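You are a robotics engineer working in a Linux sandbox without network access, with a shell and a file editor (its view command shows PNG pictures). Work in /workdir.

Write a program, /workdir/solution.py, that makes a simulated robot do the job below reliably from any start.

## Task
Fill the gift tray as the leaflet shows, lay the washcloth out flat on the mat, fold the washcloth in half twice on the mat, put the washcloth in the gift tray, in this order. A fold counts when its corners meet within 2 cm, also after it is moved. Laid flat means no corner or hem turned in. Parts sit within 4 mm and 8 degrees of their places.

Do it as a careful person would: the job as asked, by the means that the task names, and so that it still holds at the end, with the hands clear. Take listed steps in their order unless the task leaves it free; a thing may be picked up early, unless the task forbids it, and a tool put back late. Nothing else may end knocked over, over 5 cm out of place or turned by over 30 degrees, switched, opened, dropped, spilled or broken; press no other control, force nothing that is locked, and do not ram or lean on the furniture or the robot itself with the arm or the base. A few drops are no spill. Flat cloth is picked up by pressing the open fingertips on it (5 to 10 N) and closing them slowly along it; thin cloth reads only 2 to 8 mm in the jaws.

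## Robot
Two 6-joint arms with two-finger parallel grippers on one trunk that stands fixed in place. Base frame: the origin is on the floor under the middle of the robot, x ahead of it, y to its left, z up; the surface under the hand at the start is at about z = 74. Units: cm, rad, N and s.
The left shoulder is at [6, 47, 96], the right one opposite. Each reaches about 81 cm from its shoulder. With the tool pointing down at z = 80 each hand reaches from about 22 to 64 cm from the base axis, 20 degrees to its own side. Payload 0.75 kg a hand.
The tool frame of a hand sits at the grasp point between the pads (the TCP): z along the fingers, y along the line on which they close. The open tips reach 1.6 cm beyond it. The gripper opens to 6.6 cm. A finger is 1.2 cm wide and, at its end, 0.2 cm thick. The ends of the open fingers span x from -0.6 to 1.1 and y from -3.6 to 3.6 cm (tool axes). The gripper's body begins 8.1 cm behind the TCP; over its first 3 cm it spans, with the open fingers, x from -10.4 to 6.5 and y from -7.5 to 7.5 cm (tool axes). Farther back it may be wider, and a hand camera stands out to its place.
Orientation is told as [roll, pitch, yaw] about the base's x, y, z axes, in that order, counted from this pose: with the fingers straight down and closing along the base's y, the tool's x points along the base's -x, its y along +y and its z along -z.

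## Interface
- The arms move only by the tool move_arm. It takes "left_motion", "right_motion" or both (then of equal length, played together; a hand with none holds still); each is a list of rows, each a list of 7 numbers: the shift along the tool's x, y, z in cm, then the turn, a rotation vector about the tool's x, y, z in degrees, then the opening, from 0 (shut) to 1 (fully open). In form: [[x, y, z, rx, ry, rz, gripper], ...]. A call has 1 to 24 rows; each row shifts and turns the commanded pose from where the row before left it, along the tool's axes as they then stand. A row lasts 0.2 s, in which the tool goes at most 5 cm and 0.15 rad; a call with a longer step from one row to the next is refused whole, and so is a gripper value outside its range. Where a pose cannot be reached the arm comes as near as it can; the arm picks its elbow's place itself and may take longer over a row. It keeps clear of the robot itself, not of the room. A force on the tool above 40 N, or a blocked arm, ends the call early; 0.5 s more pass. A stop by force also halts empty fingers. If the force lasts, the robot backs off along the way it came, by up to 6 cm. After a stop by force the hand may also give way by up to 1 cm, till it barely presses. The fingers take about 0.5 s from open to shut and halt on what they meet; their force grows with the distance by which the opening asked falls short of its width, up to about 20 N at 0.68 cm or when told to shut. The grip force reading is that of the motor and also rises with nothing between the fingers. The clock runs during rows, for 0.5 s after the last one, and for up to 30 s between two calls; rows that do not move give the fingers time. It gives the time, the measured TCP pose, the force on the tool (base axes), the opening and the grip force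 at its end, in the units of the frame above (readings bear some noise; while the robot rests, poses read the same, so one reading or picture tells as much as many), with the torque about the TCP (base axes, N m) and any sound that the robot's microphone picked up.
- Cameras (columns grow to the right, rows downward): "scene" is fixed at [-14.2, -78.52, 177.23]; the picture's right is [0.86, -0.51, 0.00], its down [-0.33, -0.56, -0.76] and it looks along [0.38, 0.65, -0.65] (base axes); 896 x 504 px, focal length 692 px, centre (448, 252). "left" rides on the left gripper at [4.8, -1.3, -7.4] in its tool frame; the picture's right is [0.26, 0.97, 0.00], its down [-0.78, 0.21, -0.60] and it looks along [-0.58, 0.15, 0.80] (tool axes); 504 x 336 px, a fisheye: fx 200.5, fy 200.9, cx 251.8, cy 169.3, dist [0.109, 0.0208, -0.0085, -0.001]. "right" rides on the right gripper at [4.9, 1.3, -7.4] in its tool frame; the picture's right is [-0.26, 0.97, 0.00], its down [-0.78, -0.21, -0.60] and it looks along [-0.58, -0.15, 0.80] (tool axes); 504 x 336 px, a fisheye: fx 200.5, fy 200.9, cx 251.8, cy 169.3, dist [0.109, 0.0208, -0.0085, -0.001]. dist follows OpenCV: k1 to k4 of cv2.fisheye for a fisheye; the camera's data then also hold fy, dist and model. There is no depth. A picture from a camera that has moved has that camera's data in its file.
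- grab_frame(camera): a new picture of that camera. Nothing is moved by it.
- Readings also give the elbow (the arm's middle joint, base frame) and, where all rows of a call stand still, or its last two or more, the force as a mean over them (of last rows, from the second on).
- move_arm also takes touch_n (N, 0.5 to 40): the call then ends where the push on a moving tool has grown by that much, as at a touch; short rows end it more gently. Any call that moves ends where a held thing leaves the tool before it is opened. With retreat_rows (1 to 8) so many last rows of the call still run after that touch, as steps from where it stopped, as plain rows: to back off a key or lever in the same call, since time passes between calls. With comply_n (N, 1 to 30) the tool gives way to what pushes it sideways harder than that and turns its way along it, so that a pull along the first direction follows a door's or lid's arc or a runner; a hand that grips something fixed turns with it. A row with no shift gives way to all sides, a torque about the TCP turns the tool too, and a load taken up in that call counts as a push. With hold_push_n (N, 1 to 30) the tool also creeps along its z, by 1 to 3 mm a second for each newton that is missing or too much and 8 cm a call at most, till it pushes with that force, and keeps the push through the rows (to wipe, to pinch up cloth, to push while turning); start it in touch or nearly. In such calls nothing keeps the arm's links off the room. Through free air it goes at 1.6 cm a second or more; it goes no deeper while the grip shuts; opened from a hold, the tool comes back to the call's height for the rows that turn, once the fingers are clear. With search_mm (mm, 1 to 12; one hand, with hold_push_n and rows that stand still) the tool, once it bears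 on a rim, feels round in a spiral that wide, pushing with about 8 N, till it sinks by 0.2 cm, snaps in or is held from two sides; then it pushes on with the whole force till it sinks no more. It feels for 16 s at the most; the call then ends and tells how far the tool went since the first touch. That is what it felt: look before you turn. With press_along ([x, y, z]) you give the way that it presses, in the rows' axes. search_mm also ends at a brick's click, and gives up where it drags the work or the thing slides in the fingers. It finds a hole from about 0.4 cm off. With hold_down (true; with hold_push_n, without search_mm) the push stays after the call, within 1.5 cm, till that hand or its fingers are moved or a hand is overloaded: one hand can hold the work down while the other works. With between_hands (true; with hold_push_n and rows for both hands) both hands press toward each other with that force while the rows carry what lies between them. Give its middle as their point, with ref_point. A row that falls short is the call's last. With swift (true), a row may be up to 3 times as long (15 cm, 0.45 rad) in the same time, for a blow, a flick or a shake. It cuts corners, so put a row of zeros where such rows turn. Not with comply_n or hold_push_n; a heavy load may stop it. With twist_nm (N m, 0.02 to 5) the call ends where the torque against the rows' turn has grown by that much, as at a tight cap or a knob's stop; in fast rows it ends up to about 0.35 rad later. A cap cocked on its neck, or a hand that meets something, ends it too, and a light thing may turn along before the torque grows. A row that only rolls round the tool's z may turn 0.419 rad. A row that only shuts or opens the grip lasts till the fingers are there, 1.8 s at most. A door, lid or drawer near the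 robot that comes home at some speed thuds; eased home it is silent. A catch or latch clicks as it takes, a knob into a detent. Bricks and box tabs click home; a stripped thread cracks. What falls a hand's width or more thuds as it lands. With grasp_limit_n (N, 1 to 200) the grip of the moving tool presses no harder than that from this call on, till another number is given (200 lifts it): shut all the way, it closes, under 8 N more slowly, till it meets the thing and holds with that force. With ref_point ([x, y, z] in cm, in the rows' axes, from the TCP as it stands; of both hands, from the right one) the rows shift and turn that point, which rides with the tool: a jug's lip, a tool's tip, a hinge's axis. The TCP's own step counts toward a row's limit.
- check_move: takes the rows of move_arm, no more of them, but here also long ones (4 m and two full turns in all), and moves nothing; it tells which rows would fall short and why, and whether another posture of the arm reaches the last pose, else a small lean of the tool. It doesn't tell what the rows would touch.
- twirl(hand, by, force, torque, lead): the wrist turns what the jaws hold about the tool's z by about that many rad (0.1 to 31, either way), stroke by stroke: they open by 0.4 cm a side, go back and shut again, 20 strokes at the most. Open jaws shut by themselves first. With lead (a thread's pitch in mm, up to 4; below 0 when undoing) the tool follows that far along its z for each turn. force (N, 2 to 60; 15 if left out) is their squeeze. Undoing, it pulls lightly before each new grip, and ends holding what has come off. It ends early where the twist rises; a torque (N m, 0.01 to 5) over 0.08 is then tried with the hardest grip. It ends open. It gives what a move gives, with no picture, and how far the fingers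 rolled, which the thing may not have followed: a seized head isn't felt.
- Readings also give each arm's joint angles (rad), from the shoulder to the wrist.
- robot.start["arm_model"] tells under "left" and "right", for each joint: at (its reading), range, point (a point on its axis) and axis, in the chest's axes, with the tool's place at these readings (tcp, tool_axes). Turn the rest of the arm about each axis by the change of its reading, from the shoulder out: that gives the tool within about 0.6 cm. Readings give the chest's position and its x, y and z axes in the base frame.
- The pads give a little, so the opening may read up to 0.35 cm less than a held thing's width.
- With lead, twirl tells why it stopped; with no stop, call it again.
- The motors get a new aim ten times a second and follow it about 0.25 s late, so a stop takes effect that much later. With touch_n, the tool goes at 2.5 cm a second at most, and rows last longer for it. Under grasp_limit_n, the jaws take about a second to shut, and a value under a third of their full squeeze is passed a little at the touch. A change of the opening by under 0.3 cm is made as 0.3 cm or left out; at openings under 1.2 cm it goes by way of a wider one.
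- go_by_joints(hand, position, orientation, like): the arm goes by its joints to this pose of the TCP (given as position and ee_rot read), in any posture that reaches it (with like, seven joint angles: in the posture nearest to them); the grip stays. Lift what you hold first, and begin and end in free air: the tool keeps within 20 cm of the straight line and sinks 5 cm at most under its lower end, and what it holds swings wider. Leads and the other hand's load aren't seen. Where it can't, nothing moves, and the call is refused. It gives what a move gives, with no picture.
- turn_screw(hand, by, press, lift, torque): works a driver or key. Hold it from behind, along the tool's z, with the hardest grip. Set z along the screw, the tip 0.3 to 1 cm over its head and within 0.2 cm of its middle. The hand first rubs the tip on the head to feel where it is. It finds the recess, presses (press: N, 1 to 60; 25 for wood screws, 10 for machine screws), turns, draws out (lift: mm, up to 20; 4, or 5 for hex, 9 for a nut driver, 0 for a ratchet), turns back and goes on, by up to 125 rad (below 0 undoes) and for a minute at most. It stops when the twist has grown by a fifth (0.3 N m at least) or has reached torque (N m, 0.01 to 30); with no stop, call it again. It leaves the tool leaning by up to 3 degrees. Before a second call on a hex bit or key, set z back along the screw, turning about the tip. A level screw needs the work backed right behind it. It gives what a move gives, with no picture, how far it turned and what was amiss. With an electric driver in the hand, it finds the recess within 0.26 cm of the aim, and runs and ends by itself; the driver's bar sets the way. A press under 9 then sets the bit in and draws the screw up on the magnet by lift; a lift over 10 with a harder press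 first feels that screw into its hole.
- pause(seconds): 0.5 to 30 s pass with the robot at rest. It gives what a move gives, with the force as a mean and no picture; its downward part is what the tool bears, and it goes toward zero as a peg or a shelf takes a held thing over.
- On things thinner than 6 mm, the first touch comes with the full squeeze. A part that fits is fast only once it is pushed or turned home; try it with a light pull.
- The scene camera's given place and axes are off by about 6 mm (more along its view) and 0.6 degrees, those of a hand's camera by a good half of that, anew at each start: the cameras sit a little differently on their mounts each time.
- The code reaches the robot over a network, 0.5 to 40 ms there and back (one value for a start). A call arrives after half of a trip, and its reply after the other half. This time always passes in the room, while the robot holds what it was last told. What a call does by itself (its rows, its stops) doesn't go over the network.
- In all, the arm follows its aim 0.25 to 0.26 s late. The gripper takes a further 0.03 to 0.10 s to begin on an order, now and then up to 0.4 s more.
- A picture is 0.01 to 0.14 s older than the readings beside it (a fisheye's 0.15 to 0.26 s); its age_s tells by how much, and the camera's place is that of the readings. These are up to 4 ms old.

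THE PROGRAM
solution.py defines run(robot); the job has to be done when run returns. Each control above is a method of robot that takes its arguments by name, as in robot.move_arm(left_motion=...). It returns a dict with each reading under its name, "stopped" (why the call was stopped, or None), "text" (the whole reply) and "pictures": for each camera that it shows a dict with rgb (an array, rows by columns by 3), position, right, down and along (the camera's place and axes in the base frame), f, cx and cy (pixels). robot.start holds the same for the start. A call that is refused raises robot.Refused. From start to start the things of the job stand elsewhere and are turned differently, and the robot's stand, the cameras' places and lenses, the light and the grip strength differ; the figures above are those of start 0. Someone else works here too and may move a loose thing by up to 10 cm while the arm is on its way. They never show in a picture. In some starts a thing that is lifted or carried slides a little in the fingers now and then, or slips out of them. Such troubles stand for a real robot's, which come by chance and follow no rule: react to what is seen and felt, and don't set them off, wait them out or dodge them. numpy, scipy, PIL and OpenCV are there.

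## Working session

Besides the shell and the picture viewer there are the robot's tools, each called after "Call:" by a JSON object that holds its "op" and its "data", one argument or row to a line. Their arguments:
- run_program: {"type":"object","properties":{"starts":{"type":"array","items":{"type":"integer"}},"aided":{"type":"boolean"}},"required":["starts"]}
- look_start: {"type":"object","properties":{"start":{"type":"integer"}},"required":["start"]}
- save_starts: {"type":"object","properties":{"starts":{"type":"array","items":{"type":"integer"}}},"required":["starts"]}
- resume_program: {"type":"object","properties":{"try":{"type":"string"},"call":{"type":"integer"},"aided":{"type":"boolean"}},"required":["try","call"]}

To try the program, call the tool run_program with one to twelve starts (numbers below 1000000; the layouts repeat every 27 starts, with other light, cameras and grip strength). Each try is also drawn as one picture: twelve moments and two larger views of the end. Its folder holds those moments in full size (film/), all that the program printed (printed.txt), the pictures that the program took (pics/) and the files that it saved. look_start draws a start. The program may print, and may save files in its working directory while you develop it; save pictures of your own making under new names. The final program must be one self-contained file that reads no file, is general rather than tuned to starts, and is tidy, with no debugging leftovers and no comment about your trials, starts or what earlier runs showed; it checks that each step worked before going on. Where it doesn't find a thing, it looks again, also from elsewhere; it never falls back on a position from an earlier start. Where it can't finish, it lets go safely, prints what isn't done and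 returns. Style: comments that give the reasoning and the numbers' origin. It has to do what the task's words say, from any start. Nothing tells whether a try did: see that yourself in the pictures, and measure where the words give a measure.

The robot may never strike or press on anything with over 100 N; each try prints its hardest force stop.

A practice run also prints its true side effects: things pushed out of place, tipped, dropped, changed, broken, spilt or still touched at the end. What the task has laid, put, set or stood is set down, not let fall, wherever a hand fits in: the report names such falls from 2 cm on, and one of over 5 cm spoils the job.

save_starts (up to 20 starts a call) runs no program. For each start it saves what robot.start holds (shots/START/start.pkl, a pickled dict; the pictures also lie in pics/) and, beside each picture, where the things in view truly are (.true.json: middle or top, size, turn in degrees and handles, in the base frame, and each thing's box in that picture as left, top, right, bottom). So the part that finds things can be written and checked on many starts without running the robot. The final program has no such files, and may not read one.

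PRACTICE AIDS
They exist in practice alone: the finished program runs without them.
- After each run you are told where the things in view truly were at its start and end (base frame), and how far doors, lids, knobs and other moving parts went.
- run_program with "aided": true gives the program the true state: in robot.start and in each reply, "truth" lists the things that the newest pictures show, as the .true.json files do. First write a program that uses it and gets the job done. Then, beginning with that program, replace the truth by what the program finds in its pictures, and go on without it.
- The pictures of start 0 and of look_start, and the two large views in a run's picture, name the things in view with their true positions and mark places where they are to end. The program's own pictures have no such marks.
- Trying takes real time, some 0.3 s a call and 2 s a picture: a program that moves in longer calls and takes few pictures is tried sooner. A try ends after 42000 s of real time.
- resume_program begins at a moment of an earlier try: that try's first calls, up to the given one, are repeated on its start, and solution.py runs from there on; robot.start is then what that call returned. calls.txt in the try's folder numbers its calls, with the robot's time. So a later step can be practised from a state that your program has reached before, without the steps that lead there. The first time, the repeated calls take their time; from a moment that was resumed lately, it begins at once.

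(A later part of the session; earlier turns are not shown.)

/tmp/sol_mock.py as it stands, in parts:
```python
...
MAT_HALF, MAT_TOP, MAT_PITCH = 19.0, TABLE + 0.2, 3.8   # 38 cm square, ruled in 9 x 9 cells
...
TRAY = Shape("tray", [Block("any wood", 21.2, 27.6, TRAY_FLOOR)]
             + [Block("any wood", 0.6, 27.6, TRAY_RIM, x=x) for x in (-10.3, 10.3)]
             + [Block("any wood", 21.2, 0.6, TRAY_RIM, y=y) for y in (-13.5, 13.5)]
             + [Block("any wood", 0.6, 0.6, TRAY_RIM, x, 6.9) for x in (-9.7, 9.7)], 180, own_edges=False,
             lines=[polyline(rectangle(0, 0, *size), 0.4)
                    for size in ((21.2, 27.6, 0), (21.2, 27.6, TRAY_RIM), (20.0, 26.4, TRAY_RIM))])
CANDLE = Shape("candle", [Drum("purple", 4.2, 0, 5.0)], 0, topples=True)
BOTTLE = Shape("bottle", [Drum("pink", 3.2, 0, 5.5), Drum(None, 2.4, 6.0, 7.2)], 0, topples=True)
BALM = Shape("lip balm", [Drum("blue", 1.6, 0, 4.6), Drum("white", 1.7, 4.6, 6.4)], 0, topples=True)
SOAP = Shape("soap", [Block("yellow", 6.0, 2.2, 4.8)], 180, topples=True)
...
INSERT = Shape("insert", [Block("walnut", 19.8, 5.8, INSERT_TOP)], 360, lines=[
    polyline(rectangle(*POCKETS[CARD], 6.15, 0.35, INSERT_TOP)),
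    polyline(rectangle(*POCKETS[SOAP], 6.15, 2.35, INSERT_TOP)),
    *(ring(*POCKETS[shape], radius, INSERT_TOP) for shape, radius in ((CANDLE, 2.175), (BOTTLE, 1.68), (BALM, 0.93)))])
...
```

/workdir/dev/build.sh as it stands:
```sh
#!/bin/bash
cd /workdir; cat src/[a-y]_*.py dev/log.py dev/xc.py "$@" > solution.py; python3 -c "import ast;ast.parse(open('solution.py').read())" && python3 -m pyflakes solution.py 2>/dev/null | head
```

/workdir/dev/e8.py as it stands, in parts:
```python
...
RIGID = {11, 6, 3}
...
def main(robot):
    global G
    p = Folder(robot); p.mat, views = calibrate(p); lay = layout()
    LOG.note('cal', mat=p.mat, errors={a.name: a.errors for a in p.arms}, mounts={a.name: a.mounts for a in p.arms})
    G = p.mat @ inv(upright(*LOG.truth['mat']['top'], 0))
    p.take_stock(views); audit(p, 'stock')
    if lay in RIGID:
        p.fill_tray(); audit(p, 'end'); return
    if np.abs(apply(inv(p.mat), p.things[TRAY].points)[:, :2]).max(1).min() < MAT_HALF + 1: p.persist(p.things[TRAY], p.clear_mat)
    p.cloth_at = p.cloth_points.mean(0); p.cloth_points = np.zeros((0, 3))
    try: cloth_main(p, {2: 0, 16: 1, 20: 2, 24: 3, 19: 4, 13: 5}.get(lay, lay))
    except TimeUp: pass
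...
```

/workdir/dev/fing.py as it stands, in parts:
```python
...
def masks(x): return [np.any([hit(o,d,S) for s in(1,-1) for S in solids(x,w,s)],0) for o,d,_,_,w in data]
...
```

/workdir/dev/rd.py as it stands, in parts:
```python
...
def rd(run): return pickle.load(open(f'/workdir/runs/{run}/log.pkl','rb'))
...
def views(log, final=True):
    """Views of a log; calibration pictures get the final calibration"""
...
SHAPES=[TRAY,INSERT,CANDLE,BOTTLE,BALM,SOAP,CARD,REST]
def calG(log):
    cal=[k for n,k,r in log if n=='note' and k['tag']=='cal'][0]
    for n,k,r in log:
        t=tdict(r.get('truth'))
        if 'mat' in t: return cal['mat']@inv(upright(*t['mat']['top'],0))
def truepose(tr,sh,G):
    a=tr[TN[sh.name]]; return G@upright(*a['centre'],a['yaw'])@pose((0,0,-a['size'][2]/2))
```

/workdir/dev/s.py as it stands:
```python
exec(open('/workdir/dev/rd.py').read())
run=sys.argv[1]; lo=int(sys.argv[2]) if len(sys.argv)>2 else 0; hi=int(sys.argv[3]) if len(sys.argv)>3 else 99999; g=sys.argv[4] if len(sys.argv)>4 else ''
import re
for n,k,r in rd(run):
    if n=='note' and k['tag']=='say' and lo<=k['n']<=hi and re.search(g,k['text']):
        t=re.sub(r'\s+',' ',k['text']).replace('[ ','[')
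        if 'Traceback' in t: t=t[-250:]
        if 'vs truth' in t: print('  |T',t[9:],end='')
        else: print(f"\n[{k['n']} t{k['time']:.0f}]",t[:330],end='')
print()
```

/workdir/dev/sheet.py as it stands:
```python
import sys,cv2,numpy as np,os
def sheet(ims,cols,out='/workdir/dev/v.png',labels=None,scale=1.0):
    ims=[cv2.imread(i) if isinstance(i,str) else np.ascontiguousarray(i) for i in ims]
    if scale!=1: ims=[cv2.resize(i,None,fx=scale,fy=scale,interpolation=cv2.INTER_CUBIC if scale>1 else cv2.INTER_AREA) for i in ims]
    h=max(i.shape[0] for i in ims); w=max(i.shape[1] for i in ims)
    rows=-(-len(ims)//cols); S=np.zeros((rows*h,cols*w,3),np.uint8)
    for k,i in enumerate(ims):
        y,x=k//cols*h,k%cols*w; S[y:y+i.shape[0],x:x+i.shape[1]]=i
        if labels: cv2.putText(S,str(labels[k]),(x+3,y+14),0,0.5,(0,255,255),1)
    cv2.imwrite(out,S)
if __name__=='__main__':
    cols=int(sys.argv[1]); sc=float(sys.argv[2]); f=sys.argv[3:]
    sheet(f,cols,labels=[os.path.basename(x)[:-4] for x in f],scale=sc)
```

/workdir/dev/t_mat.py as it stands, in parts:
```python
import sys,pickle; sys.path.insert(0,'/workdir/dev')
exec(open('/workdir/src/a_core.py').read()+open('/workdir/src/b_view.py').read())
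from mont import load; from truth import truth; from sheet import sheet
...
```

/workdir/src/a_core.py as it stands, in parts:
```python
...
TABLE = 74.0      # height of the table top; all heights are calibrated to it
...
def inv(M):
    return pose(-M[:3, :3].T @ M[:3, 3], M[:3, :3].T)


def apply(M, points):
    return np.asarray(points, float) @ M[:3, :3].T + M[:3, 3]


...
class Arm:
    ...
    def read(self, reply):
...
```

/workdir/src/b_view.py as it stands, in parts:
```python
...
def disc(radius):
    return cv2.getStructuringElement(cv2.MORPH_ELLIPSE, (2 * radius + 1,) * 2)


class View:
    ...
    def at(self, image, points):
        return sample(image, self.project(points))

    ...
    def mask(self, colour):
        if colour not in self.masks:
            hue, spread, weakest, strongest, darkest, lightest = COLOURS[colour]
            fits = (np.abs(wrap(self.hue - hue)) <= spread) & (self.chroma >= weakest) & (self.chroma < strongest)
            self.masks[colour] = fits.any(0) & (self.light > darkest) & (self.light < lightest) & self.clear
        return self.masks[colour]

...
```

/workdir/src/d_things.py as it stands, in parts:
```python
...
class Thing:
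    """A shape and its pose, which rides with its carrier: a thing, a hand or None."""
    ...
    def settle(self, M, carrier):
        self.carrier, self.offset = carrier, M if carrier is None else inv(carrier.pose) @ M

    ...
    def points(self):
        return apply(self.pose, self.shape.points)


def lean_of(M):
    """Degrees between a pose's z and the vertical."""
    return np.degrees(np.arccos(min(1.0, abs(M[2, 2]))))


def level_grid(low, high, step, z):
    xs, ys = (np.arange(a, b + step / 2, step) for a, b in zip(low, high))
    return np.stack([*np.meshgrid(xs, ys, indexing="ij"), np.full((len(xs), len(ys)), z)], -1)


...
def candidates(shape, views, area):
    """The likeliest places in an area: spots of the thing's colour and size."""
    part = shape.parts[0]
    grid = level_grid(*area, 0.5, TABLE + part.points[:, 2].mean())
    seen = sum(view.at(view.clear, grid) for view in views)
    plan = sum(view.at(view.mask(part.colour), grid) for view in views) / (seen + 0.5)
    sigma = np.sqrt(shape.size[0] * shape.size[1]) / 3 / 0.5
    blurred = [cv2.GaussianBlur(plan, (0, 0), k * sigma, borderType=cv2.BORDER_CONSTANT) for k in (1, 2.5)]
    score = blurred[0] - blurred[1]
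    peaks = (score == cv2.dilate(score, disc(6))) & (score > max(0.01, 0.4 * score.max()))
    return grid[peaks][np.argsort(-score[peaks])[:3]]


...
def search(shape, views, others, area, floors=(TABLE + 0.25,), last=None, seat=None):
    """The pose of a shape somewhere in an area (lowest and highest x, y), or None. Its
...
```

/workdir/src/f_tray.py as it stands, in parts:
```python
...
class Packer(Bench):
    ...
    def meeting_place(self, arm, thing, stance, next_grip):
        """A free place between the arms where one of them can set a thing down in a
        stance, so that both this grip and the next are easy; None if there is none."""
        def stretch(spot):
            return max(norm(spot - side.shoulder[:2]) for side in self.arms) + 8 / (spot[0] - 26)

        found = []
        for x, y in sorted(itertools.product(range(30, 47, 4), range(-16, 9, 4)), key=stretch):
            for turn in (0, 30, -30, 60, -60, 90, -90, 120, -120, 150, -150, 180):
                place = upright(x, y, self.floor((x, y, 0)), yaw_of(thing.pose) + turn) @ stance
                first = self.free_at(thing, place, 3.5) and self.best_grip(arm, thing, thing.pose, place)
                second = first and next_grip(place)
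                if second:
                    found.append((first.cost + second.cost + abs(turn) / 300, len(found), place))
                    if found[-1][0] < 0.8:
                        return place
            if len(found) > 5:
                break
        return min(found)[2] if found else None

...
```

View /workdir/dev/v.png

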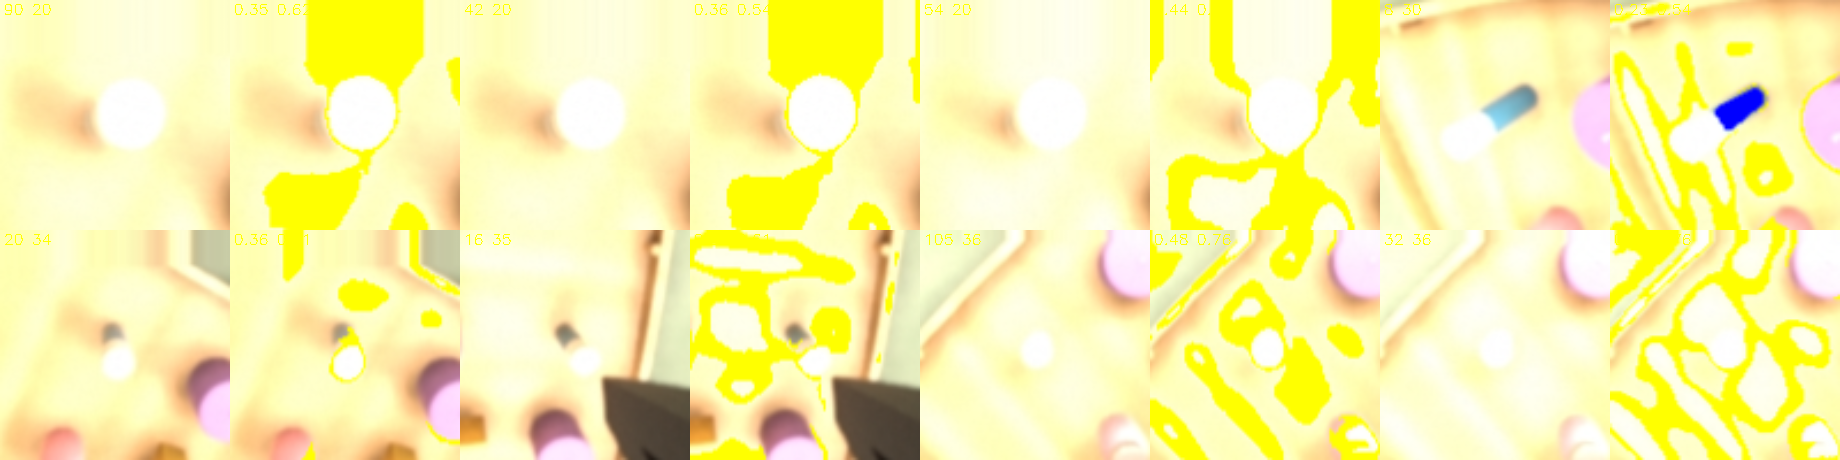

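```bash
cd /workdir; python3 - <<'EOF'
s=open('src/b_view.py').read()
s=s.replace('''            self.masks[colour] = fits.any(0) & (self.light > darkest) & (self.light < lightest) & self.clear
''','''            fits = fits.any(0) & (self.light > darkest) & (self.light < lightest)
            if colour == "white":   # where red has clipped, pale wood differs from white only in blue
                fits = np.where(self.smooth[..., 0] > 250, self.smooth[..., 2] > 248, fits)
            self.masks[colour] = fits & self.clear
''')
open('src/b_view.py','w').write(s)
s=open('src/d_things.py').read()
s=s.replace('''    part = shape.parts[0]
    grid = level_grid(*area, 0.5, TABLE + part.points[:, 2].mean())
    seen = sum(view.at(view.clear, grid) for view in views)
    plan = sum(view.at(view.mask(part.colour), grid) for view in views) / (seen + 0.5)
    sigma = np.sqrt(shape.size[0] * shape.size[1]) / 3 / 0.5
    blurred = [cv2.GaussianBlur(plan, (0, 0), k * sigma, borderType=cv2.BORDER_CONSTANT) for k in (1, 2.5)]
    score = blurred[0] - blurred[1]
    peaks = (score == cv2.dilate(score, disc(6))) & (score > max(0.01, 0.4 * score.max()))
    return grid[peaks][np.argsort(-score[peaks])[:3]]
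''','''    found = []
    # From straight above, the lip balm shows nothing but its cap.
    for part in shape.parts if shape is BALM else shape.parts[:1]:
        grid = level_grid(*area, 0.5, TABLE + part.points[:, 2].mean())
        seen = sum(view.at(view.clear, grid) for view in views)
        plan = sum(view.at(view.mask(part.colour), grid) for view in views) / (seen + 0.5)
        sigma = np.sqrt(shape.size[0] * shape.size[1]) / 3 / 0.5
        blurred = [cv2.GaussianBlur(plan, (0, 0), k * sigma, borderType=cv2.BORDER_CONSTANT) for k in (1, 2.5)]
        score = blurred[0] - blurred[1]
        peaks = (score == cv2.dilate(score, disc(6))) & (score > max(0.01, 0.4 * score.max()))
        found += list(grid[peaks][np.argsort(-score[peaks])[:3]])
    return found
''')
open('src/d_things.py','w').write(s)
EOF
cat dev/t_find.py; cat > dev/t_stock.py <<'EOF'
exec(open('/workdir/dev/rd.py').read())
# replays the stock-taking search for some shapes on the logged survey views
for run in sys.argv[2:]:
    log=rd(run); G=calG(log); V=views(log); cal=[k for n,k,r in log if n=='note' and k['tag']=='cal'][0]
    S=[v for v in V if v.n<=cal['n']]; S=[v for v in V if v.n>cal['n']][:6]+S; tr=S[5].truth; out=[]
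    for sh in SHAPES:
        if sh.name[:4] not in sys.argv[1].split(','): continue
        others=[]
        for o in (TRAY,INSERT,SOAP,CANDLE,BOTTLE):
            if o is sh: break
            t=Thing(o); t.settle(truepose(tr,o,G),None); others.append(t)
        t0=time.time(); M=search(sh,S,others,((19,-72),(68,60)))
        out.append(f'{sh.name} {search.last[0]:.2f} '+('NONE' if M is None else f'{(inv(truepose(tr,sh,G))@M)[:3,3]} lean {lean_of(M):.0f}')+f' {time.time()-t0:.1f}s')
    print(run,*out)
EOF
python3 dev/t_stock.py 'lip ' $(ls runs | grep -E '^01[023]')
```

```text
exec(open('/workdir/dev/rd.py').read())
runs=sys.argv[1:] or [r for r in sorted(os.listdir('/workdir/runs')) if r>'009']
for run in runs:
    log=rd(run); G=calG(log); V=views(log); n0=[k['n'] for n,k,r in log if n=='note' and k['tag']=='cal'][0]
    nc=sum(v.n<=n0 for v in V); tr=V[nc+5].truth; V=V[nc:nc+6]+V[:nc]; o=[]
    for sh in SHAPES:
        if sh is CARD or TN[sh.name] not in tr: continue
        t0=time.time(); search.last=(0,0); M=search(sh,V,[],((19,-66),(66,58))); T=truepose(tr,sh,G)
        if M is None: o.append(f'{sh.name[:4]} NONE {np.round(search.last,2)}'); continue
        e=apply(M,sh.middle)-apply(T,sh.middle); a=wrap(yaw_of(M)-yaw_of(T),sh.period) if sh.period else 0
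        o.append(f'{sh.name[:4]} {norm(e[:2]):.1f},{e[2]:.1f} {a:.0f}d{"" if M[2,2]>.9 else " LYING"} {search.last[0]:.2f}')
    print(run[-7:],' | '.join(o))
010_start54 lip balm 1.13 [-0.12 -0.01 -0.19] lean 0 2.1s
010_start57 lip balm 1.14 [-0.04 -0.13 -0.25] lean 0 2.3s
010_start60 lip balm 1.15 [ 0.04  0.09 -0.13] lean 0 2.3s
010_start66 lip balm 1.10 [-0.04  0.   -0.2 ] lean 0 2.2s
010_start72 lip balm 1.14 [ 0.07 -0.1  -0.15] lean 0 2.3s
010_start73 lip balm 1.20 [-0.08 -0.02 -0.13] lean 0 2.3s
010_start74 lip balm 1.03 [ 0.09 -0.05 -0.07] lean 0 2.1s
010_start78 lip balm 1.25 [ 0.03  0.15 -0.12] lean 0 2.1sTraceback (most recent call last):
  File "/workdir/dev/t_stock.py", line 4, in <module>
    log=rd(run); G=calG(log); V=views(log); cal=[k for n,k,r in log if n=='note' and k['tag']=='cal'][0]
  File "<string>", line 7, in rd
FileNotFoundError: [Errno 2] No such file or directory: '/workdir/runs/012_start127/log.pkl'
```

```bash
cd /workdir; python3 dev/t_stock.py 'lip ' $(ls runs/01[23]*/log.pkl | cut -d/ -f2); df -h /workdir | tail -1; du -sh runs
```

```text
012_start128 lip balm 1.11 [ 0.11 -0.11 -0.09] lean 0 2.5s
012_start131 lip balm 1.17 [ 0.06  0.02 -0.08] lean 0 2.1s
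012_start132 lip balm 1.18 [ 0.1   0.07 -0.22] lean 0 2.6s
012_start81 lip balm 1.20 [-0.1  -0.   -0.14] lean 0 2.8s
012_start87 lip balm 1.17 [ 0.04  0.09 -0.15] lean 0 2.7s
012_start93 lip balm 1.18 [-0.02  0.02 -0.16] lean 0 2.2s
012_start94 lip balm 1.17 [ 0.02  0.11 -0.25] lean 0 2.7s
012_start98 lip balm 1.24 [-0.1  -0.   -0.12] lean 0 2.5s
012_start99 lip balm 1.22 [ 0.05 -0.08 -0.14] lean 0 2.7s
013_start135 lip balm 1.01 [-0.13  0.02 -0.21] lean 0 2.6s
013_start141 lip balm 1.17 [-0.    0.   -0.17] lean 0 2.7s
013_start146 lip balm 1.12 [ 0.07  0.05 -0.18] lean 0 2.6s
013_start147 lip balm 1.17 [-0.07 -0.01 -0.22] lean 0 2.1s
013_start152 lip balm 1.24 [-0.06  0.04 -0.16] lean 0 2.0s
013_start153 lip balm 1.15 [ 0.02 -0.08 -0.07] lean 0 2.0s
013_start154 lip balm 1.17 [-0.09 -0.   -0.15] lean 0 2.6s
013_start158 lip balm 1.16 [ 0.03 -0.03 -0.15] lean 0 2.8s
013_start57 lip balm 1.12 [-0.11 -0.14 -0.3 ] lean 0 2.7s
/dev/vda        252G  4.7G   77G   6% /
3.0G	runs
```

```bash
cd /workdir; python3 - <<'EOF'
s=open('dev/e8.py').read()
s=s.replace("    if np.abs(apply(inv(p.mat), p.things[TRAY].points)[:, :2]).max(1).min() < MAT_HALF + 1: p.persist","    p.persist")
open('dev/e8.py','w').write(s)
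EOF
dev/build.sh dev/e8.py; timeout 500 python3 dev/t_mock7.py 3 6 11 7 25 2>&1 | cut -c1-420
```

```text
3 shift [  1. -11.] r:tray l:card r >30,0,-125 push 25.4>27.4 l:insert/0.6 >42,0,-87 r:insert/0.6 (-5,10h) r:card (-0,-4) r:soap (0,10) r:candle (-5,-4) r:bottle (0,4) r:lip ba (0,4) l:card r >35,34,-125 t 205 cpu 11 []
6 shift [ 7. -7.] r:tray l:insert >30,0,-64 r:insert (0,-4) l:card l:card r >30,0,-70 r:card (0,4) r:soap (-0,-4) r:candle (0,4) r:bottle (5,4) r:lip ba (5,4) l:card r >27,30,-100 push 27.3>21.9 t 206 cpu 5 []
11 shift [ 11. -17.] r:tray l:card r >30,0,-74 push 22.9>27.4 l:insert/0.6 >42,0,-62 r:insert/0.7 (-0,-4) r:card (0,4) r:soap (-0,-4) r:candle (0,4) r:bottle (5,4) r:lip ba (5,4) l:card r >36,22,-104 t 195 cpu 9 []
7 shift [  0. -15.] r:tray l:card r >34,0,-81 push 24.0>27.5 l:insert/1.6 >30,-12,-54 r:insert (0,-4) r:card (0,4) r:soap (0,-4) r:candle (0,4) r:bottle (5,4) r:lip ba (5,4) l:card r >36,16,-111 t 194 cpu 11 []
25 shift [  5. -18.] r:tray l:card r >30,0,-79 push 25.2>27.7 l:insert >38,4,-83 r:insert/0.7 (-0,-4) r:card (0,-4) r:soap (0,10) r:candle (-5,-4) r:bottle (0,4) r:lip ba (0,4) l:card r >38,29,-79 t 209 cpu 7 []
```

Call:
{"op": "run_program", "data": {
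  "starts": [29,43,47,51,46,40,146,141,57],
  "aided": true
}}

```text
start 29: the program ran to its end; ended at 472 s after 331 calls; force stops 0; side effects: none; picture: runs/014_start29/film.png
truly, at the start (base frame, cm): gift tray middle [42.8, -43.3, 75.2], turned 2.0 degrees; wooden insert middle [23.2, 37.4, 75.5], turned 91.0 degrees; lavender candle middle [47.6, -50.6, 77.0], turned 2.0 degrees; bath salts bottle middle [38.3, -43.0, 78.1], turned 2.0 degrees; lip balm middle [47.3, -42.6, 77.7], turned 2.0 degrees; honey soap middle [39.1, -50.9, 76.9], turned 10.0 degrees; gift card middle [38.7, 42.2, 78.3], turned -93.0 degrees; washcloth middle [47.0, 37.1, 76.2], its own corners [[45.1, 38.7, 74.3], [40.2, 27.1, 76.4], [55.8, 33.6, 74.3], [55.8, 42.5, 74.3]], 30% lying open; mat top [39.4, -1.0, 74.2], turned -90.0 degrees; gift tray top [42.9, -46.6, 74.5], turned 2.0 degrees; leaflet middle [72.7, -15.5, 87.3], turned -84.0 degrees
truly, at the end (base frame, cm): gift tray middle [42.8, -43.3, 75.2], turned 2.0 degrees; wooden insert middle [23.2, 37.4, 75.5], turned 91.0 degrees; lavender candle middle [47.6, -50.6, 77.0], turned 2.0 degrees; bath salts bottle middle [38.3, -43.0, 78.1], turned 2.0 degrees; lip balm middle [47.3, -42.6, 77.7], turned 2.0 degrees; honey soap middle [39.1, -50.9, 76.9], turned 10.0 degrees; gift card middle [38.7, 42.2, 78.3], turned -93.0 degrees; washcloth middle [40.8, 0.6, 74.6], its own corners [[29.3, -13.5, 74.5], [26.7, 15.7, 74.5], [55.9, 14.9, 74.7], [55.0, -14.2, 75.0]], 97% lying open; mat top [39.4, -1.0, 74.2], turned -90.0 degrees; gift tray top [42.9, -46.6, 74.5], turned 2.0 degrees; leaflet middle [72.7, -15.5, 87.3], turned -84.0 degrees; card rest middle [38.7, 42.2, 75.3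], turned -93.0 degrees; ribbon reel middle [83.9, 42.0, 76.0], turned 180.0 degrees
sim 472.4 real 4219 cpu 21

start 43: the program ran to its end; ended at 450 s after 336 calls; force stops 0; side effects: none; picture: runs/014_start43/film.png
truly, at the start (base frame, cm): gift tray middle [46.8, -44.6, 75.2], turned -110.0 degrees; wooden insert middle [28.6, 26.8, 75.5], turned -85.0 degrees; lavender candle middle [38.2, -46.3, 77.0], turned -110.0 degrees; bath salts bottle middle [48.8, -40.6, 78.1], turned -110.0 degrees; lip balm middle [45.8, -49.0, 77.7], turned -110.0 degrees; honey soap middle [41.2, -38.3, 76.9], turned -102.0 degrees; gift card middle [37.0, 36.5, 78.3], turned -110.0 degrees; washcloth middle [57.2, 31.7, 76.1], its own corners [[54.8, 33.9, 74.3], [49.7, 22.5, 75.0], [66.8, 26.0, 74.3], [66.0, 38.0, 74.3]], 33% lying open; mat top [44.4, -6.0, 74.2], turned -90.0 degrees; gift tray top [43.7, -43.5, 74.5], turned -110.0 degrees; card rest middle [37.0, 36.5, 75.3], turned -110.0 degrees; leaflet middle [79.5, -10.4, 87.3], turned -81.0 degrees
truly, at the end (base frame, cm): gift tray middle [46.8, -44.6, 75.2], turned -110.0 degrees; wooden insert middle [28.6, 26.8, 75.5], turned -85.0 degrees; lavender candle middle [38.2, -46.3, 77.0], turned -110.0 degrees; bath salts bottle middle [48.8, -40.6, 78.1], turned -110.0 degrees; lip balm middle [45.8, -49.0, 77.7], turned -110.0 degrees; honey soap middle [41.2, -38.3, 76.9], turned -102.0 degrees; gift card middle [37.0, 36.5, 78.3], turned -110.0 degrees; washcloth middle [37.2, -1.5, 75.4], its own corners [[38.7, 6.5, 77.0], [43.3, 13.1, 74.5], [35.4, 8.0, 74.5], [31.8, -17.4, 77.3]], 40% lying open; mat top [44.4, -6.0, 74.2], turned -90.0 degrees; gift tray top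 [43.7, -43.5, 74.5], turned -110.0 degrees
sim 450.2 real 3298 cpu 22

start 47: the program ran to its end; ended at 517 s after 364 calls; force stops 0; side effects: none; picture: runs/014_start47/film.png
truly, at the start (base frame, cm): gift tray middle [45.6, -44.9, 75.2], turned 112.0 degrees; wooden insert middle [23.4, 30.1, 75.5], turned -97.0 degrees; lavender candle middle [50.8, -37.8, 77.0], turned 112.0 degrees; bath salts bottle middle [46.9, -49.2, 78.1], turned 112.0 degrees; lip balm middle [43.4, -40.9, 77.7], turned 112.0 degrees; honey soap middle [54.1, -45.7, 76.9], turned 120.0 degrees; gift card middle [32.7, 26.9, 78.3], turned -100.0 degrees; washcloth middle [45.0, 31.6, 76.0], its own corners [[42.4, 34.0, 74.3], [36.8, 22.5, 75.6], [53.0, 28.0, 74.4], [54.6, 36.7, 74.3]], 31% lying open; mat top [39.4, -1.0, 74.2], turned -90.0 degrees; gift tray top [48.7, -43.6, 74.5], turned 112.0 degrees; card rest middle [32.7, 26.9, 75.3], turned -100.0 degrees
truly, at the end (base frame, cm): gift tray middle [45.6, -44.9, 75.2], turned 112.0 degrees; wooden insert middle [23.4, 30.1, 75.5], turned -97.0 degrees; lavender candle middle [50.8, -37.8, 77.0], turned 112.0 degrees; bath salts bottle middle [46.9, -49.2, 78.1], turned 112.0 degrees; lip balm middle [43.4, -40.9, 77.7], turned 112.0 degrees; honey soap middle [54.1, -45.7, 76.9], turned 120.0 degrees; gift card middle [32.7, 26.9, 78.3], turned -100.0 degrees; washcloth middle [36.2, -9.2, 75.5], its own corners [[29.7, -1.9, 75.2], [31.9, -2.2, 75.1], [29.8, -0.2, 75.1], [28.4, -4.2, 76.5]], 26% lying open; mat top [39.4, -1.0, 74.2], turned -90.0 degrees; gift tray top [48.7, -43.6, 74.5], turned 112.0 degrees; card rest middle [32.7, 26.9, 75.3], turned -100.0 degrees; leaflet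 middle [76.8, -12.6, 87.3], turned -82.0 degrees
sim 517.5 real 4769 cpu 21

start 51: the program ran to its end; ended at 472 s after 337 calls; force stops 0; side effects: none; picture: runs/014_start51/film.png
truly, at the start (base frame, cm): gift tray middle [54.1, -34.1, 75.2], turned 28.0 degrees; wooden insert middle [32.7, 40.2, 75.5], turned -85.0 degrees; lavender candle middle [61.6, -38.6, 77.0], turned 28.0 degrees; bath salts bottle middle [49.9, -35.8, 78.1], turned 28.0 degrees; lip balm middle [57.9, -31.5, 77.7], turned 28.0 degrees; honey soap middle [54.1, -42.6, 76.9], turned 36.0 degrees; gift card middle [40.2, 39.2, 78.3], turned -83.0 degrees; washcloth middle [57.4, 46.6, 76.4], its own corners [[56.7, 47.5, 74.3], [49.3, 39.3, 74.3], [66.1, 47.0, 75.9], [67.4, 51.7, 74.3]], 26% lying open; mat top [49.4, 9.0, 74.2], turned -90.0 degrees; gift tray top [55.7, -37.0, 74.5], turned 28.0 degrees; card rest middle [40.2, 39.2, 75.3], turned -83.0 degrees
truly, at the end (base frame, cm): gift tray middle [50.6, -34.2, 75.2], turned 28.0 degrees; wooden insert middle [32.7, 40.2, 75.5], turned -85.0 degrees; lavender candle middle [58.1, -38.7, 77.0], turned 28.0 degrees; bath salts bottle middle [46.4, -35.8, 78.1], turned 28.0 degrees; lip balm middle [54.3, -31.6, 77.7], turned 28.0 degrees; honey soap middle [50.6, -42.7, 76.9], turned 36.0 degrees; gift card middle [40.2, 39.2, 78.3], turned -83.0 degrees; washcloth middle [54.4, 6.8, 75.2], its own corners [[49.5, -5.9, 74.5], [58.3, 17.6, 74.5], [44.1, 13.5, 75.1], [46.8, -8.3, 74.5]], 51% lying open; mat top [49.4, 9.0, 74.2], turned -90.0 degrees; gift tray top [52.2, -37.1, 74.5], turned 28.0 degrees; leaflet middle [87.3, -0.1, 87.3], turned -97.0 degrees; card rest middle [40.2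, 39.2, 75.3], turned -83.0 degrees
sim 472.4 real 3903 cpu 22

start 46: the program ran to its end; ended at 466 s after 332 calls; force stops 0; side effects: none; picture: runs/014_start46/film.png
truly, at the start (base frame, cm): gift tray middle [37.4, -45.6, 75.3], turned -169.0 degrees; wooden insert middle [24.8, 13.3, 75.5], turned -88.0 degrees; lavender candle middle [31.6, -39.1, 77.2], turned -169.0 degrees; bath salts bottle middle [42.0, -45.3, 78.2], turned -169.0 degrees; lip balm middle [33.1, -47.0, 77.8], turned -169.0 degrees; honey soap middle [39.9, -37.5, 77.1], turned -161.0 degrees; gift card middle [39.2, 16.3, 78.3], turned -101.0 degrees; washcloth middle [44.8, 11.4, 76.3], its own corners [[42.4, 13.2, 74.3], [37.4, 2.7, 75.3], [46.2, 3.3, 78.0], [53.8, 16.9, 74.3]], 31% lying open; mat top [39.4, -21.0, 74.2], turned -90.0 degrees; gift tray top [36.8, -42.4, 74.7], turned -169.0 degrees; card rest middle [39.2, 16.3, 75.3], turned -101.0 degrees; leaflet middle [68.7, -35.4, 87.3], turned -94.0 degrees
truly, at the end (base frame, cm): gift tray middle [41.9, -57.1, 75.2], turned -169.0 degrees; wooden insert middle [24.8, 13.3, 75.5], turned -88.0 degrees; lavender candle middle [36.0, -50.6, 77.0], turned -169.0 degrees; bath salts bottle middle [46.4, -56.7, 78.1], turned -169.0 degrees; lip balm middle [37.6, -58.5, 77.7], turned -169.0 degrees; honey soap middle [44.3, -48.9, 76.9], turned -161.0 degrees; gift card middle [39.2, 16.3, 78.3], turned -101.0 degrees; washcloth middle [37.3, -9.6, 75.0], its own corners [[35.7, 10.0, 75.4], [43.2, -8.2, 75.2], [38.2, -30.7, 75.2], [39.9, -6.9, 74.5]], 58% lying open; mat top [39.4, -21.0, 74.2], turned -90.0 degrees; gift tray top [41.3, -53.9, 74.5], turned -169.0 degrees; card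 rest middle [39.2, 16.3, 75.3], turned -101.0 degrees
sim 466.2 real 4079 cpu 21

start 40: the program ran to its end; ended at 520 s after 344 calls; force stops 0; side effects: none; picture: runs/014_start40/film.png
truly, at the start (base frame, cm): gift tray middle [52.0, -37.7, 75.2], turned -20.0 degrees; wooden insert middle [29.9, 41.4, 75.5], turned -86.0 degrees; lavender candle middle [53.7, -46.2, 77.0], turned -20.0 degrees; bath salts bottle middle [48.0, -35.7, 78.1], turned -20.0 degrees; lip balm middle [56.4, -38.7, 77.7], turned -20.0 degrees; honey soap middle [45.7, -43.4, 76.9], turned -12.0 degrees; gift card middle [46.0, 45.6, 78.3], turned -118.0 degrees; washcloth middle [50.8, 29.9, 76.1], its own corners [[48.9, 31.4, 74.3], [45.4, 20.2, 75.5], [60.4, 26.0, 74.3], [57.8, 38.4, 74.3]], 31% lying open; mat top [44.4, 4.0, 74.2], turned -90.0 degrees; gift tray top [50.9, -40.8, 74.5], turned -20.0 degrees
truly, at the end (base frame, cm): gift tray middle [47.5, -37.8, 75.2], turned -20.0 degrees; wooden insert middle [29.9, 41.4, 75.5], turned -86.0 degrees; lavender candle middle [49.2, -46.4, 77.0], turned -20.0 degrees; bath salts bottle middle [43.4, -35.8, 78.1], turned -20.0 degrees; lip balm middle [51.8, -38.8, 77.7], turned -20.0 degrees; honey soap middle [41.1, -43.5, 76.9], turned -12.0 degrees; gift card middle [46.0, 45.6, 78.3], turned -118.0 degrees; washcloth middle [36.7, -3.5, 75.4], its own corners [[30.6, 2.4, 75.8], [29.7, 5.5, 76.2], [29.8, 5.3, 75.2], [31.0, 0.5, 77.0]], 29% lying open; mat top [44.4, 4.0, 74.2], turned -90.0 degrees; card rest middle [46.0, 45.6, 75.3], turned -118.0 degrees; leaflet middle [76.7, 13.0, 87.3], turned -92.0 degrees
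sim 520.1 real 4586 cpu 21

start 146: the program ran to its end; ended at 343 s after 287 calls; force stops 0; side effects: none; picture: runs/014_start146/film.png
truly, at the start (base frame, cm): gift tray middle [34.9, -35.0, 75.4], turned 18.0 degrees; wooden insert middle [22.9, 22.8, 75.5], turned -92.0 degrees; lavender candle middle [41.4, -40.8, 77.1], turned 18.0 degrees; bath salts bottle middle [30.4, -35.9, 78.2], turned 18.0 degrees; lip balm middle [39.0, -33.2, 77.9], turned 18.0 degrees; honey soap middle [33.4, -43.4, 77.0], turned 26.0 degrees; gift card middle [35.7, 22.1, 78.3], turned -104.0 degrees; washcloth middle [47.4, 22.3, 76.1], its own corners [[46.1, 23.3, 74.2], [41.8, 12.7, 75.0], [56.7, 21.6, 74.3], [55.1, 30.5, 74.4]], 29% lying open; mat top [39.4, -11.0, 74.2], turned -90.0 degrees; gift tray top [35.9, -38.1, 74.6], turned 18.0 degrees; card rest middle [35.7, 22.1, 75.3], turned -104.0 degrees; leaflet middle [73.4, -24.6, 87.3], turned -102.0 degrees
truly, at the end (base frame, cm): gift tray middle [46.1, -50.6, 75.2], turned 16.0 degrees; wooden insert middle [43.2, -40.9, 76.0], turned 16.0 degrees; lavender candle middle [36.2, -42.9, 78.4], turned 18.0 degrees; bath salts bottle middle [47.7, -39.6, 79.5], turned 17.0 degrees; lip balm middle [51.2, -38.5, 79.1], turned 20.0 degrees; honey soap middle [42.4, -42.2, 78.3], turned 15.0 degrees; gift card middle [41.8, -39.6, 79.4], turned 16.0 degrees; washcloth middle [47.4, 22.3, 76.1], its own corners [[46.1, 23.3, 74.2], [41.8, 12.7, 75.0], [56.7, 21.6, 74.3], [55.1, 30.5, 74.4]], 29% lying open; mat top [39.4, -11.0, 74.2], turned -90.0 degrees; gift tray top [47.0, -53.7, 74.5], turned 16.0 degrees; card rest middle [35.7, 22.1, 75.3], turned -104.0 degrees;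 leaflet middle [73.4, -24.6, 87.3], turned -102.0 degrees
sim 343.2 real 1468 cpu 23

start 141: the program ran to its end; ended at 429 s after 354 calls; force stops 0; side effects: none; picture: runs/014_start141/film.png
truly, at the start (base frame, cm): gift tray middle [36.5, -34.5, 75.3], turned 23.0 degrees; wooden insert middle [34.5, 20.3, 75.7], turned -64.0 degrees; lavender candle middle [43.6, -39.6, 77.0], turned 23.0 degrees; bath salts bottle middle [32.1, -35.8, 78.2], turned 23.0 degrees; lip balm middle [40.4, -32.2, 77.8], turned 23.0 degrees; honey soap middle [35.8, -42.9, 76.9], turned 31.0 degrees; gift card middle [21.9, 31.4, 78.3], turned -100.0 degrees; washcloth middle [49.2, 31.4, 76.4], its own corners [[48.3, 32.4, 74.3], [42.7, 22.4, 74.4], [58.1, 28.3, 75.1], [57.5, 38.2, 74.3]], 28% lying open; mat top [39.4, -1.0, 74.2], turned -90.0 degrees; gift tray top [37.8, -37.5, 74.6], turned 23.0 degrees; card rest middle [21.9, 31.4, 75.3], turned -100.0 degrees; leaflet middle [72.8, -8.2, 87.3], turned -94.0 degrees
truly, at the end (base frame, cm): gift tray middle [44.7, -41.8, 75.2], turned 22.0 degrees; wooden insert middle [41.0, -32.3, 76.0], turned 22.0 degrees; lavender candle middle [34.4, -35.0, 78.4], turned 24.0 degrees; bath salts bottle middle [45.3, -30.7, 79.5], turned 23.0 degrees; lip balm middle [48.7, -29.2, 79.1], turned 23.0 degrees; honey soap middle [40.3, -33.7, 78.3], turned 22.0 degrees; gift card middle [39.4, -31.2, 79.4], turned 22.0 degrees; washcloth middle [49.2, 31.4, 76.4], its own corners [[48.3, 32.4, 74.3], [42.7, 22.4, 74.4], [58.1, 28.3, 75.1], [57.5, 38.2, 74.3]], 28% lying open; mat top [39.4, -1.0, 74.2], turned -90.0 degrees; gift tray top [45.9, -44.9, 74.5], turned 22.0 degrees; card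 rest middle [21.9, 31.3, 75.3], turned -100.0 degrees; leaflet middle [72.8, -8.2, 87.3], turned -94.0 degrees
sim 429.0 real 1839 cpu 21

start 57: the program ran to its end; ended at 205 s after 165 calls; force stops 0; side effects: gift insert is still touched; picture: runs/014_start57/film.png
truly, at the start (base frame, cm): gift tray middle [38.9, -28.6, 75.3], turned -154.0 degrees; wooden insert middle [25.4, 30.3, 75.5], turned -87.0 degrees; lavender candle middle [31.5, -23.9, 77.2], turned -154.0 degrees; bath salts bottle middle [43.1, -27.1, 78.2], turned -154.0 degrees; lip balm middle [35.0, -31.1, 77.8], turned -154.0 degrees; honey soap middle [39.1, -20.1, 77.1], turned -146.0 degrees; gift card middle [34.7, 33.5, 78.3], turned -124.0 degrees; washcloth middle [44.3, 29.6, 76.3], its own corners [[43.4, 30.3, 74.2], [37.9, 20.5, 74.5], [51.1, 32.6, 74.9], [52.9, 37.0, 74.3]], 25% lying open; mat top [39.4, -1.0, 74.2], turned -90.0 degrees; gift tray top [37.4, -25.6, 74.7], turned -154.0 degrees; card rest middle [34.7, 33.5, 75.3], turned -124.0 degrees
truly, at the end (base frame, cm): gift tray middle [39.6, -41.5, 75.2], turned -154.0 degrees; wooden insert middle [44.5, -51.0, 80.8], turned -154.0 degrees; lavender candle middle [32.3, -36.7, 77.0], turned -154.0 degrees; bath salts bottle middle [44.1, -44.0, 76.1], turned 178.0 degrees; lip balm middle [35.8, -43.9, 77.7], turned -154.0 degrees; honey soap middle [39.9, -33.0, 76.9], turned -146.0 degrees; gift card middle [29.9, 0.1, 78.5], turned -123.0 degrees; washcloth middle [44.3, 29.6, 76.3], its own corners [[43.4, 30.3, 74.2], [37.9, 20.5, 74.5], [51.1, 32.6, 74.9], [52.9, 37.0, 74.3]], 25% lying open; mat top [39.4, -1.0, 74.2], turned -90.0 degrees; gift tray top [38.2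, -38.5, 74.5], turned -154.0 degrees
EXC TypeError('refit() takes 3 positional arguments but 4 were given')
sim 204.7 real 797 cpu 17
```

```bash
cd /workdir; for r in 29 47; do echo "== $r"; python3 dev/s.py 014_start$r 0 2000 'TRUTH (seen|FLAT)|pair|one hand|LOST|FOLD|TEST|CARRY|STOP|SHORT|^pinch' | sed -E 's/\[\[.*//' | cut -c1-170; done
```

```text
== 29

[42 t47] TRUTH seen 0.3 
[42 t47] pair 0.0
[42 t47] one hand left [57.42 46.68] 0.66
[50 t61] pinch left off [0.51 0.07 0.22] F [-7. -0.2 16.3] w 0.51 lean 0
[63 t89] TRUTH seen 0.6 
[63 t89] pair 0.69 [46.68 13.54] sq 0.60 cost 0.00 [25.12 -4.57] sq 0.03 cost 0.18
[71 t102] pinch left off [0.51 -0.35 0.04] F [-2.3 2.8 6.6] w 0.43 lean 0
[78 t109] pinch right off [0.12 0.11 -0.05] F [-1. -3.7 12.3] w 0.43 lean 12
[94 t134] TRUTH seen 0.94 
[94 t134] pair 2.47 [27.96 8.04] sq 0.81 cost 0.00 [35.29 -20.2 ] sq 0.73 cost 0.00
[101 t145] pinch left off [0.24 -0.11 -0.07] F [-2.1 4. 12.6] w 0.29 lean 0
[108 t152] pinch right off [0.27 0.23 -0.05] F [-4.1 -3.6 14.6] w 0.29 lean 0
[123 t174] TRUTH seen 1.0 
[123 t174] TRUTH FLAT 1.0 
[130 t184] pinch left off [0.21 -0.05 0.02] F [-4.6 4.2 11.9] w 0.4 lean 0 right off [0.24 0.13 0.08] F [-4.3 -3.6 13.7] w 0.4 lean 0
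[138 t198] TRUTH seen 0.51 
[138 t198] FOLD1 gaps [1.01 1.17] sides [29.23 15.63 29.52 15.31] stray 0.5146524194780646
[138 t198] TEST fold2 4.0 0.8
[146 t210] pinch left off [0.04 -0.21 0.01] F [-3. 5.4 9.5] w 0.87 lean 0
[157 t231] FOLD2 gaps [0.75 0.9 1.56 5.32 6.1 6.44] sides [17.79 15.31 15.88 17.95] stray 2.125435141814494
[161 t234] TRUTH seen 0.29 
[161 t234] one hand right [27.27 -4.94] 0.0
[169 t245] pinch right off [0.36 0.53 0.49] F [-2.6 -6.1 16.1] w 0.26 lean 0
[171 t250] STOP stopped in row 6 (right hand): the held thing left the tool; the commanded pose is now the measured one
[171 t250] LOST a hand was stopped on its way
[181 t260] TRUTH seen 0.31 
[181 t260] one hand right [28.23 -11.66] 0.0
[189 t270] pinch right off [0.19 0.63 0.91] F [-3.9 -6.6 27.3] w 1.15 lean 0
[198 t287] TRUTH seen 0.29 
[198 t287] pair 0.81 [35.29 27.76] sq 0.23 cost 0.00 [41.86 3.15] sq 0.68 cost 0.15
[201 t291] LOST the cloth's tip is no longer where it was
[205 t296] TRUTH seen 0.29 
[205 t296] pair 0.62 [35.18 24.4 ] sq 0.06 cost 0.00 [41.88 2.99] sq 0.88 cost 0.15
[212 t306] pinch left off [0.35 -0.57 0.62] F [-7.1 4.2 28.5] w 0.9 lean 0
[219 t313] pinch right off [0.01 0.8 0.3 ] F [-4. -4.7 9. ] w 0.0 lean 30
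[219 t313] LOST the right hand missed the cloth
[225 t322] TRUTH seen 0.31 
[225 t322] pair 0.45 [35.45 24.9 ] sq 0.05 cost 0.00 [44.69 4.09] sq 0.76 cost 0.25
[232 t332] pinch left off [0.51 -0.49 0.46] F [-5.1 5.9 24.2] w 0.65 lean 0
[239 t339] pinch right off [0.11 0.81 0.41] F [-1.7 -3.2 7.4] w 0.46 lean 30
[252 t360] TRUTH seen 0.43 
[252 t360] pair 1.37 [35.23 6.2 ] sq 0.71 cost 0.00 [60.38 -7.83] sq 0.52 cost 0.25
[259 t368] pinch left off [0.08 -0.26 0. ] F [-2.4 3.4 10.5] w 0.27 lean 0
[266 t376] pinch right off [0.42 0.23 0.24] F [-5.7 -4.1 9.1] w 0.38 lean 24
[281 t398] TRUTH seen 0.92 
[281 t398] pair 2.46 [26.29 12.37] sq 0.90 cost 0.05 [34.08 -15.93] sq 0.83 cost 0.00
[288 t409] pinch left off [0.36 -0.4 -0.06] F [-1.4 1.4 10.2] w 0.4 lean 6
[295 t417] pinch right off [0.25 0.45 0.16] F [-3.7 -4. 14. ] w 0.46 lean 0
[310 t439] TRUTH seen 1.0 
[310 t439] pair 2.19 [27.73 11.22] sq 0.55 cost 0.00 [30.43 -17.4 ] sq 0.68 cost 0.00
[317 t450] pinch left off [0.13 -0.17 -0.04] F [-1.3 4.1 15.1] w 0.29 lean 0
[324 t457] pinch right off [0.13 0.18 -0.06] F [-2.9 -3.8 16.8] w 0.34 lean 0
== 47

[42 t45] TRUTH seen 0.31 
[42 t45] pair 0.0
[42 t45] one hand left [56.58 39.74] 0.61
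[50 t56] pinch left off [0.5 0.05 0.23] F [-7.3 1.8 15.6] w 0.42 lean 0
[59 t73] TRUTH seen 0.4 
[59 t73] pair 1.41 [43.35 5.67] sq 0.42 cost 0.00 [34.16 -22.37] sq 0.93 cost 0.00
[66 t82] pinch left off [0.04 -0.35 0.19] F [-2. 2.2 16.9] w 0.36 lean 0
[73 t90] pinch right off [0.37 0.22 0.02] F [-2. -3.7 14.6] w 0.26 lean 0
[84 t108] TRUTH seen 0.55 
[84 t108] pair 1.02 [39.87 13.21] sq 0.60 cost 0.00 [47.92 -18.05] sq 0.55 cost 0.00
[91 t116] pinch left off [0.3 -0.29 -0.01] F [-0.9 1.9 10.6] w 0.4 lean 0
[98 t124] pinch right off [0.39 0.12 0.04] F [-2.6 -1.5 7.7] w 0.24 lean 0
[109 t142] TRUTH seen 0.48 
[109 t142] pair 1.52 [33.43 1.01] sq 0.88 cost 0.00 [54.74 -16.84] sq 0.46 cost 0.00
[116 t150] pinch left off [0.17 -0.23 -0.02] F [-2.9 4.3 11. ] w 0.26 lean 0
[123 t158] pinch right off [0.26 0.2 0.36] F [-3.3 -3.5 11.1] w 0.26 lean 0
[138 t181] TRUTH seen 0.96 
[138 t181] pair 1.58 [55.49 14.23] sq 0.62 cost 0.13 [26.6 14.73] sq 0.66 cost 0.28
[146 t193] pinch left off [0.16 0.03 -0.03] F [-5.4 4.2 10.1] w 0.4 lean 0
[153 t201] pinch right off [0.11 0.23 0.1 ] F [-3. -5. 7.3] w 0.36 lean 24
[166 t223] TRUTH seen 0.99 
[166 t223] pair 2.27 [30.47 13.33] sq 0.73 cost 0.00 [30.78 -15.87] sq 0.60 cost 0.00
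[173 t233] pinch left off [0.11 -0.35 -0. ] F [-4.3 3.3 13.6] w 0.28 lean 0
[180 t240] pinch right off [0.09 0.18 0.04] F [-1.3 -4.8 15. ] w 0.26 lean 0
[195 t262] TRUTH seen 0.97 
[195 t262] pair 1.61 [55.62 13.68] sq 0.65 cost 0.18 [26.08 13.34] sq 0.76 cost 0.53
[203 t275] pinch left off [0.18 -0.12 -0.06] F [-3.1 2.2 11.3] w 0.26 lean 0
[210 t283] pinch right off [0.38 0.48 0.15] F [-2.1 -5.2 6.4] w 0.4 lean 18
[224 t306] TRUTH seen 0.96 
[224 t306] pair 2.46 [27.52 11.41] sq 0.70 cost 0.00 [32.88 -17.13] sq 0.83 cost 0.00
[231 t316] pinch left off [0.13 -0.34 0.03] F [-1.7 4.7 10.8] w 0.24 lean 0
[238 t324] pinch right off [0. 0.11 0.03] F [-3.2 -5.1 19.2] w 0.28 lean 0
[253 t347] TRUTH seen 1.0 
[253 t347] TRUTH FLAT 1.0 
[260 t357] pinch left off [0.06 0.04 -0. ] F [-4.2 3.5 11.7] w 0.4 lean 0 right off [0.07 0.23 0.09] F [-2.5 -3.1 13.4] w 0.4 lean 0
[268 t371] TRUTH seen 0.51 
[268 t371] FOLD1 gaps [1.14 1.52] sides [29.82 15.42 29.99 15.36] stray 0.9099550481367409
[268 t371] TEST fold2 6.4 1.8
[276 t383] pinch right off [0.16 0.37 0.07] F [-4.1 -7.2 20.2] w 1.28 lean 0
[286 t399] FOLD2 gaps [1.44 2.14 2.37 2.83 3.66 3.77] sides [16.89 15.68 15.27 15.4 ] stray 1.3456534990452584
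[286 t399] TEST carry 0.3 4.0 0.8
[293 t408] pinch right off [0.23 0.15 0.01] F [-3.1 -4.8 11.1] w 0.0 lean 0
[293 t408] LOST the pinch did not take all layers
[301 t418] CARRY gaps [1.61 2.06 2.39 2.91 3.44 3.78] sides [16.91 15.19 15.55 15.83] stray 1.6977073823328448
[301 t418] TEST carry 3.0 5.0 1.2
[308 t428] pinch right off [0.42 0.62 -0.03] F [-4.5 -4.1 15.9] w 1.16 lean 0
[319 t446] CARRY gaps [0.52 1.77 1.84 2.02 2.14 2.34] sides [15.57 14.94 14.95 15.92] stray 0.7819654547765946
[319 t446] TEST carry 1.0 5.0 0.8
[326 t456] pinch right off [0.13 0.37 0.02] F [-3.1 -2.1 13.2] w 1.1 lean 0
[337 t475] CARRY gaps [1.02 1.37 1.77 2.08 2.66 3.09] sides [15.55 14.75 14.45 16.63] stray 1.5137067259952937
[337 t475] TEST carry 2.0 6.4 0.8
[344 t485] pinch right off [0.3 0.17 0.05] F [-1.4 -2.1 10.4] w 1.1 lean 0
[355 t505] CARRY gaps [1.83 2.34 2.42 2.97 3.85 4.01] sides [16.36 15.01 14.43 16.17] stray 1.7675479982871383
[355 t505] TEST carry 0.3 4.0 0.8
[362 t514] pinch right off [0.49 0.44 0.16] F [-3.8 -3.6 11.6] w 0.4 lean 0
[362 t514] LOST the pinch did not take all layers
```

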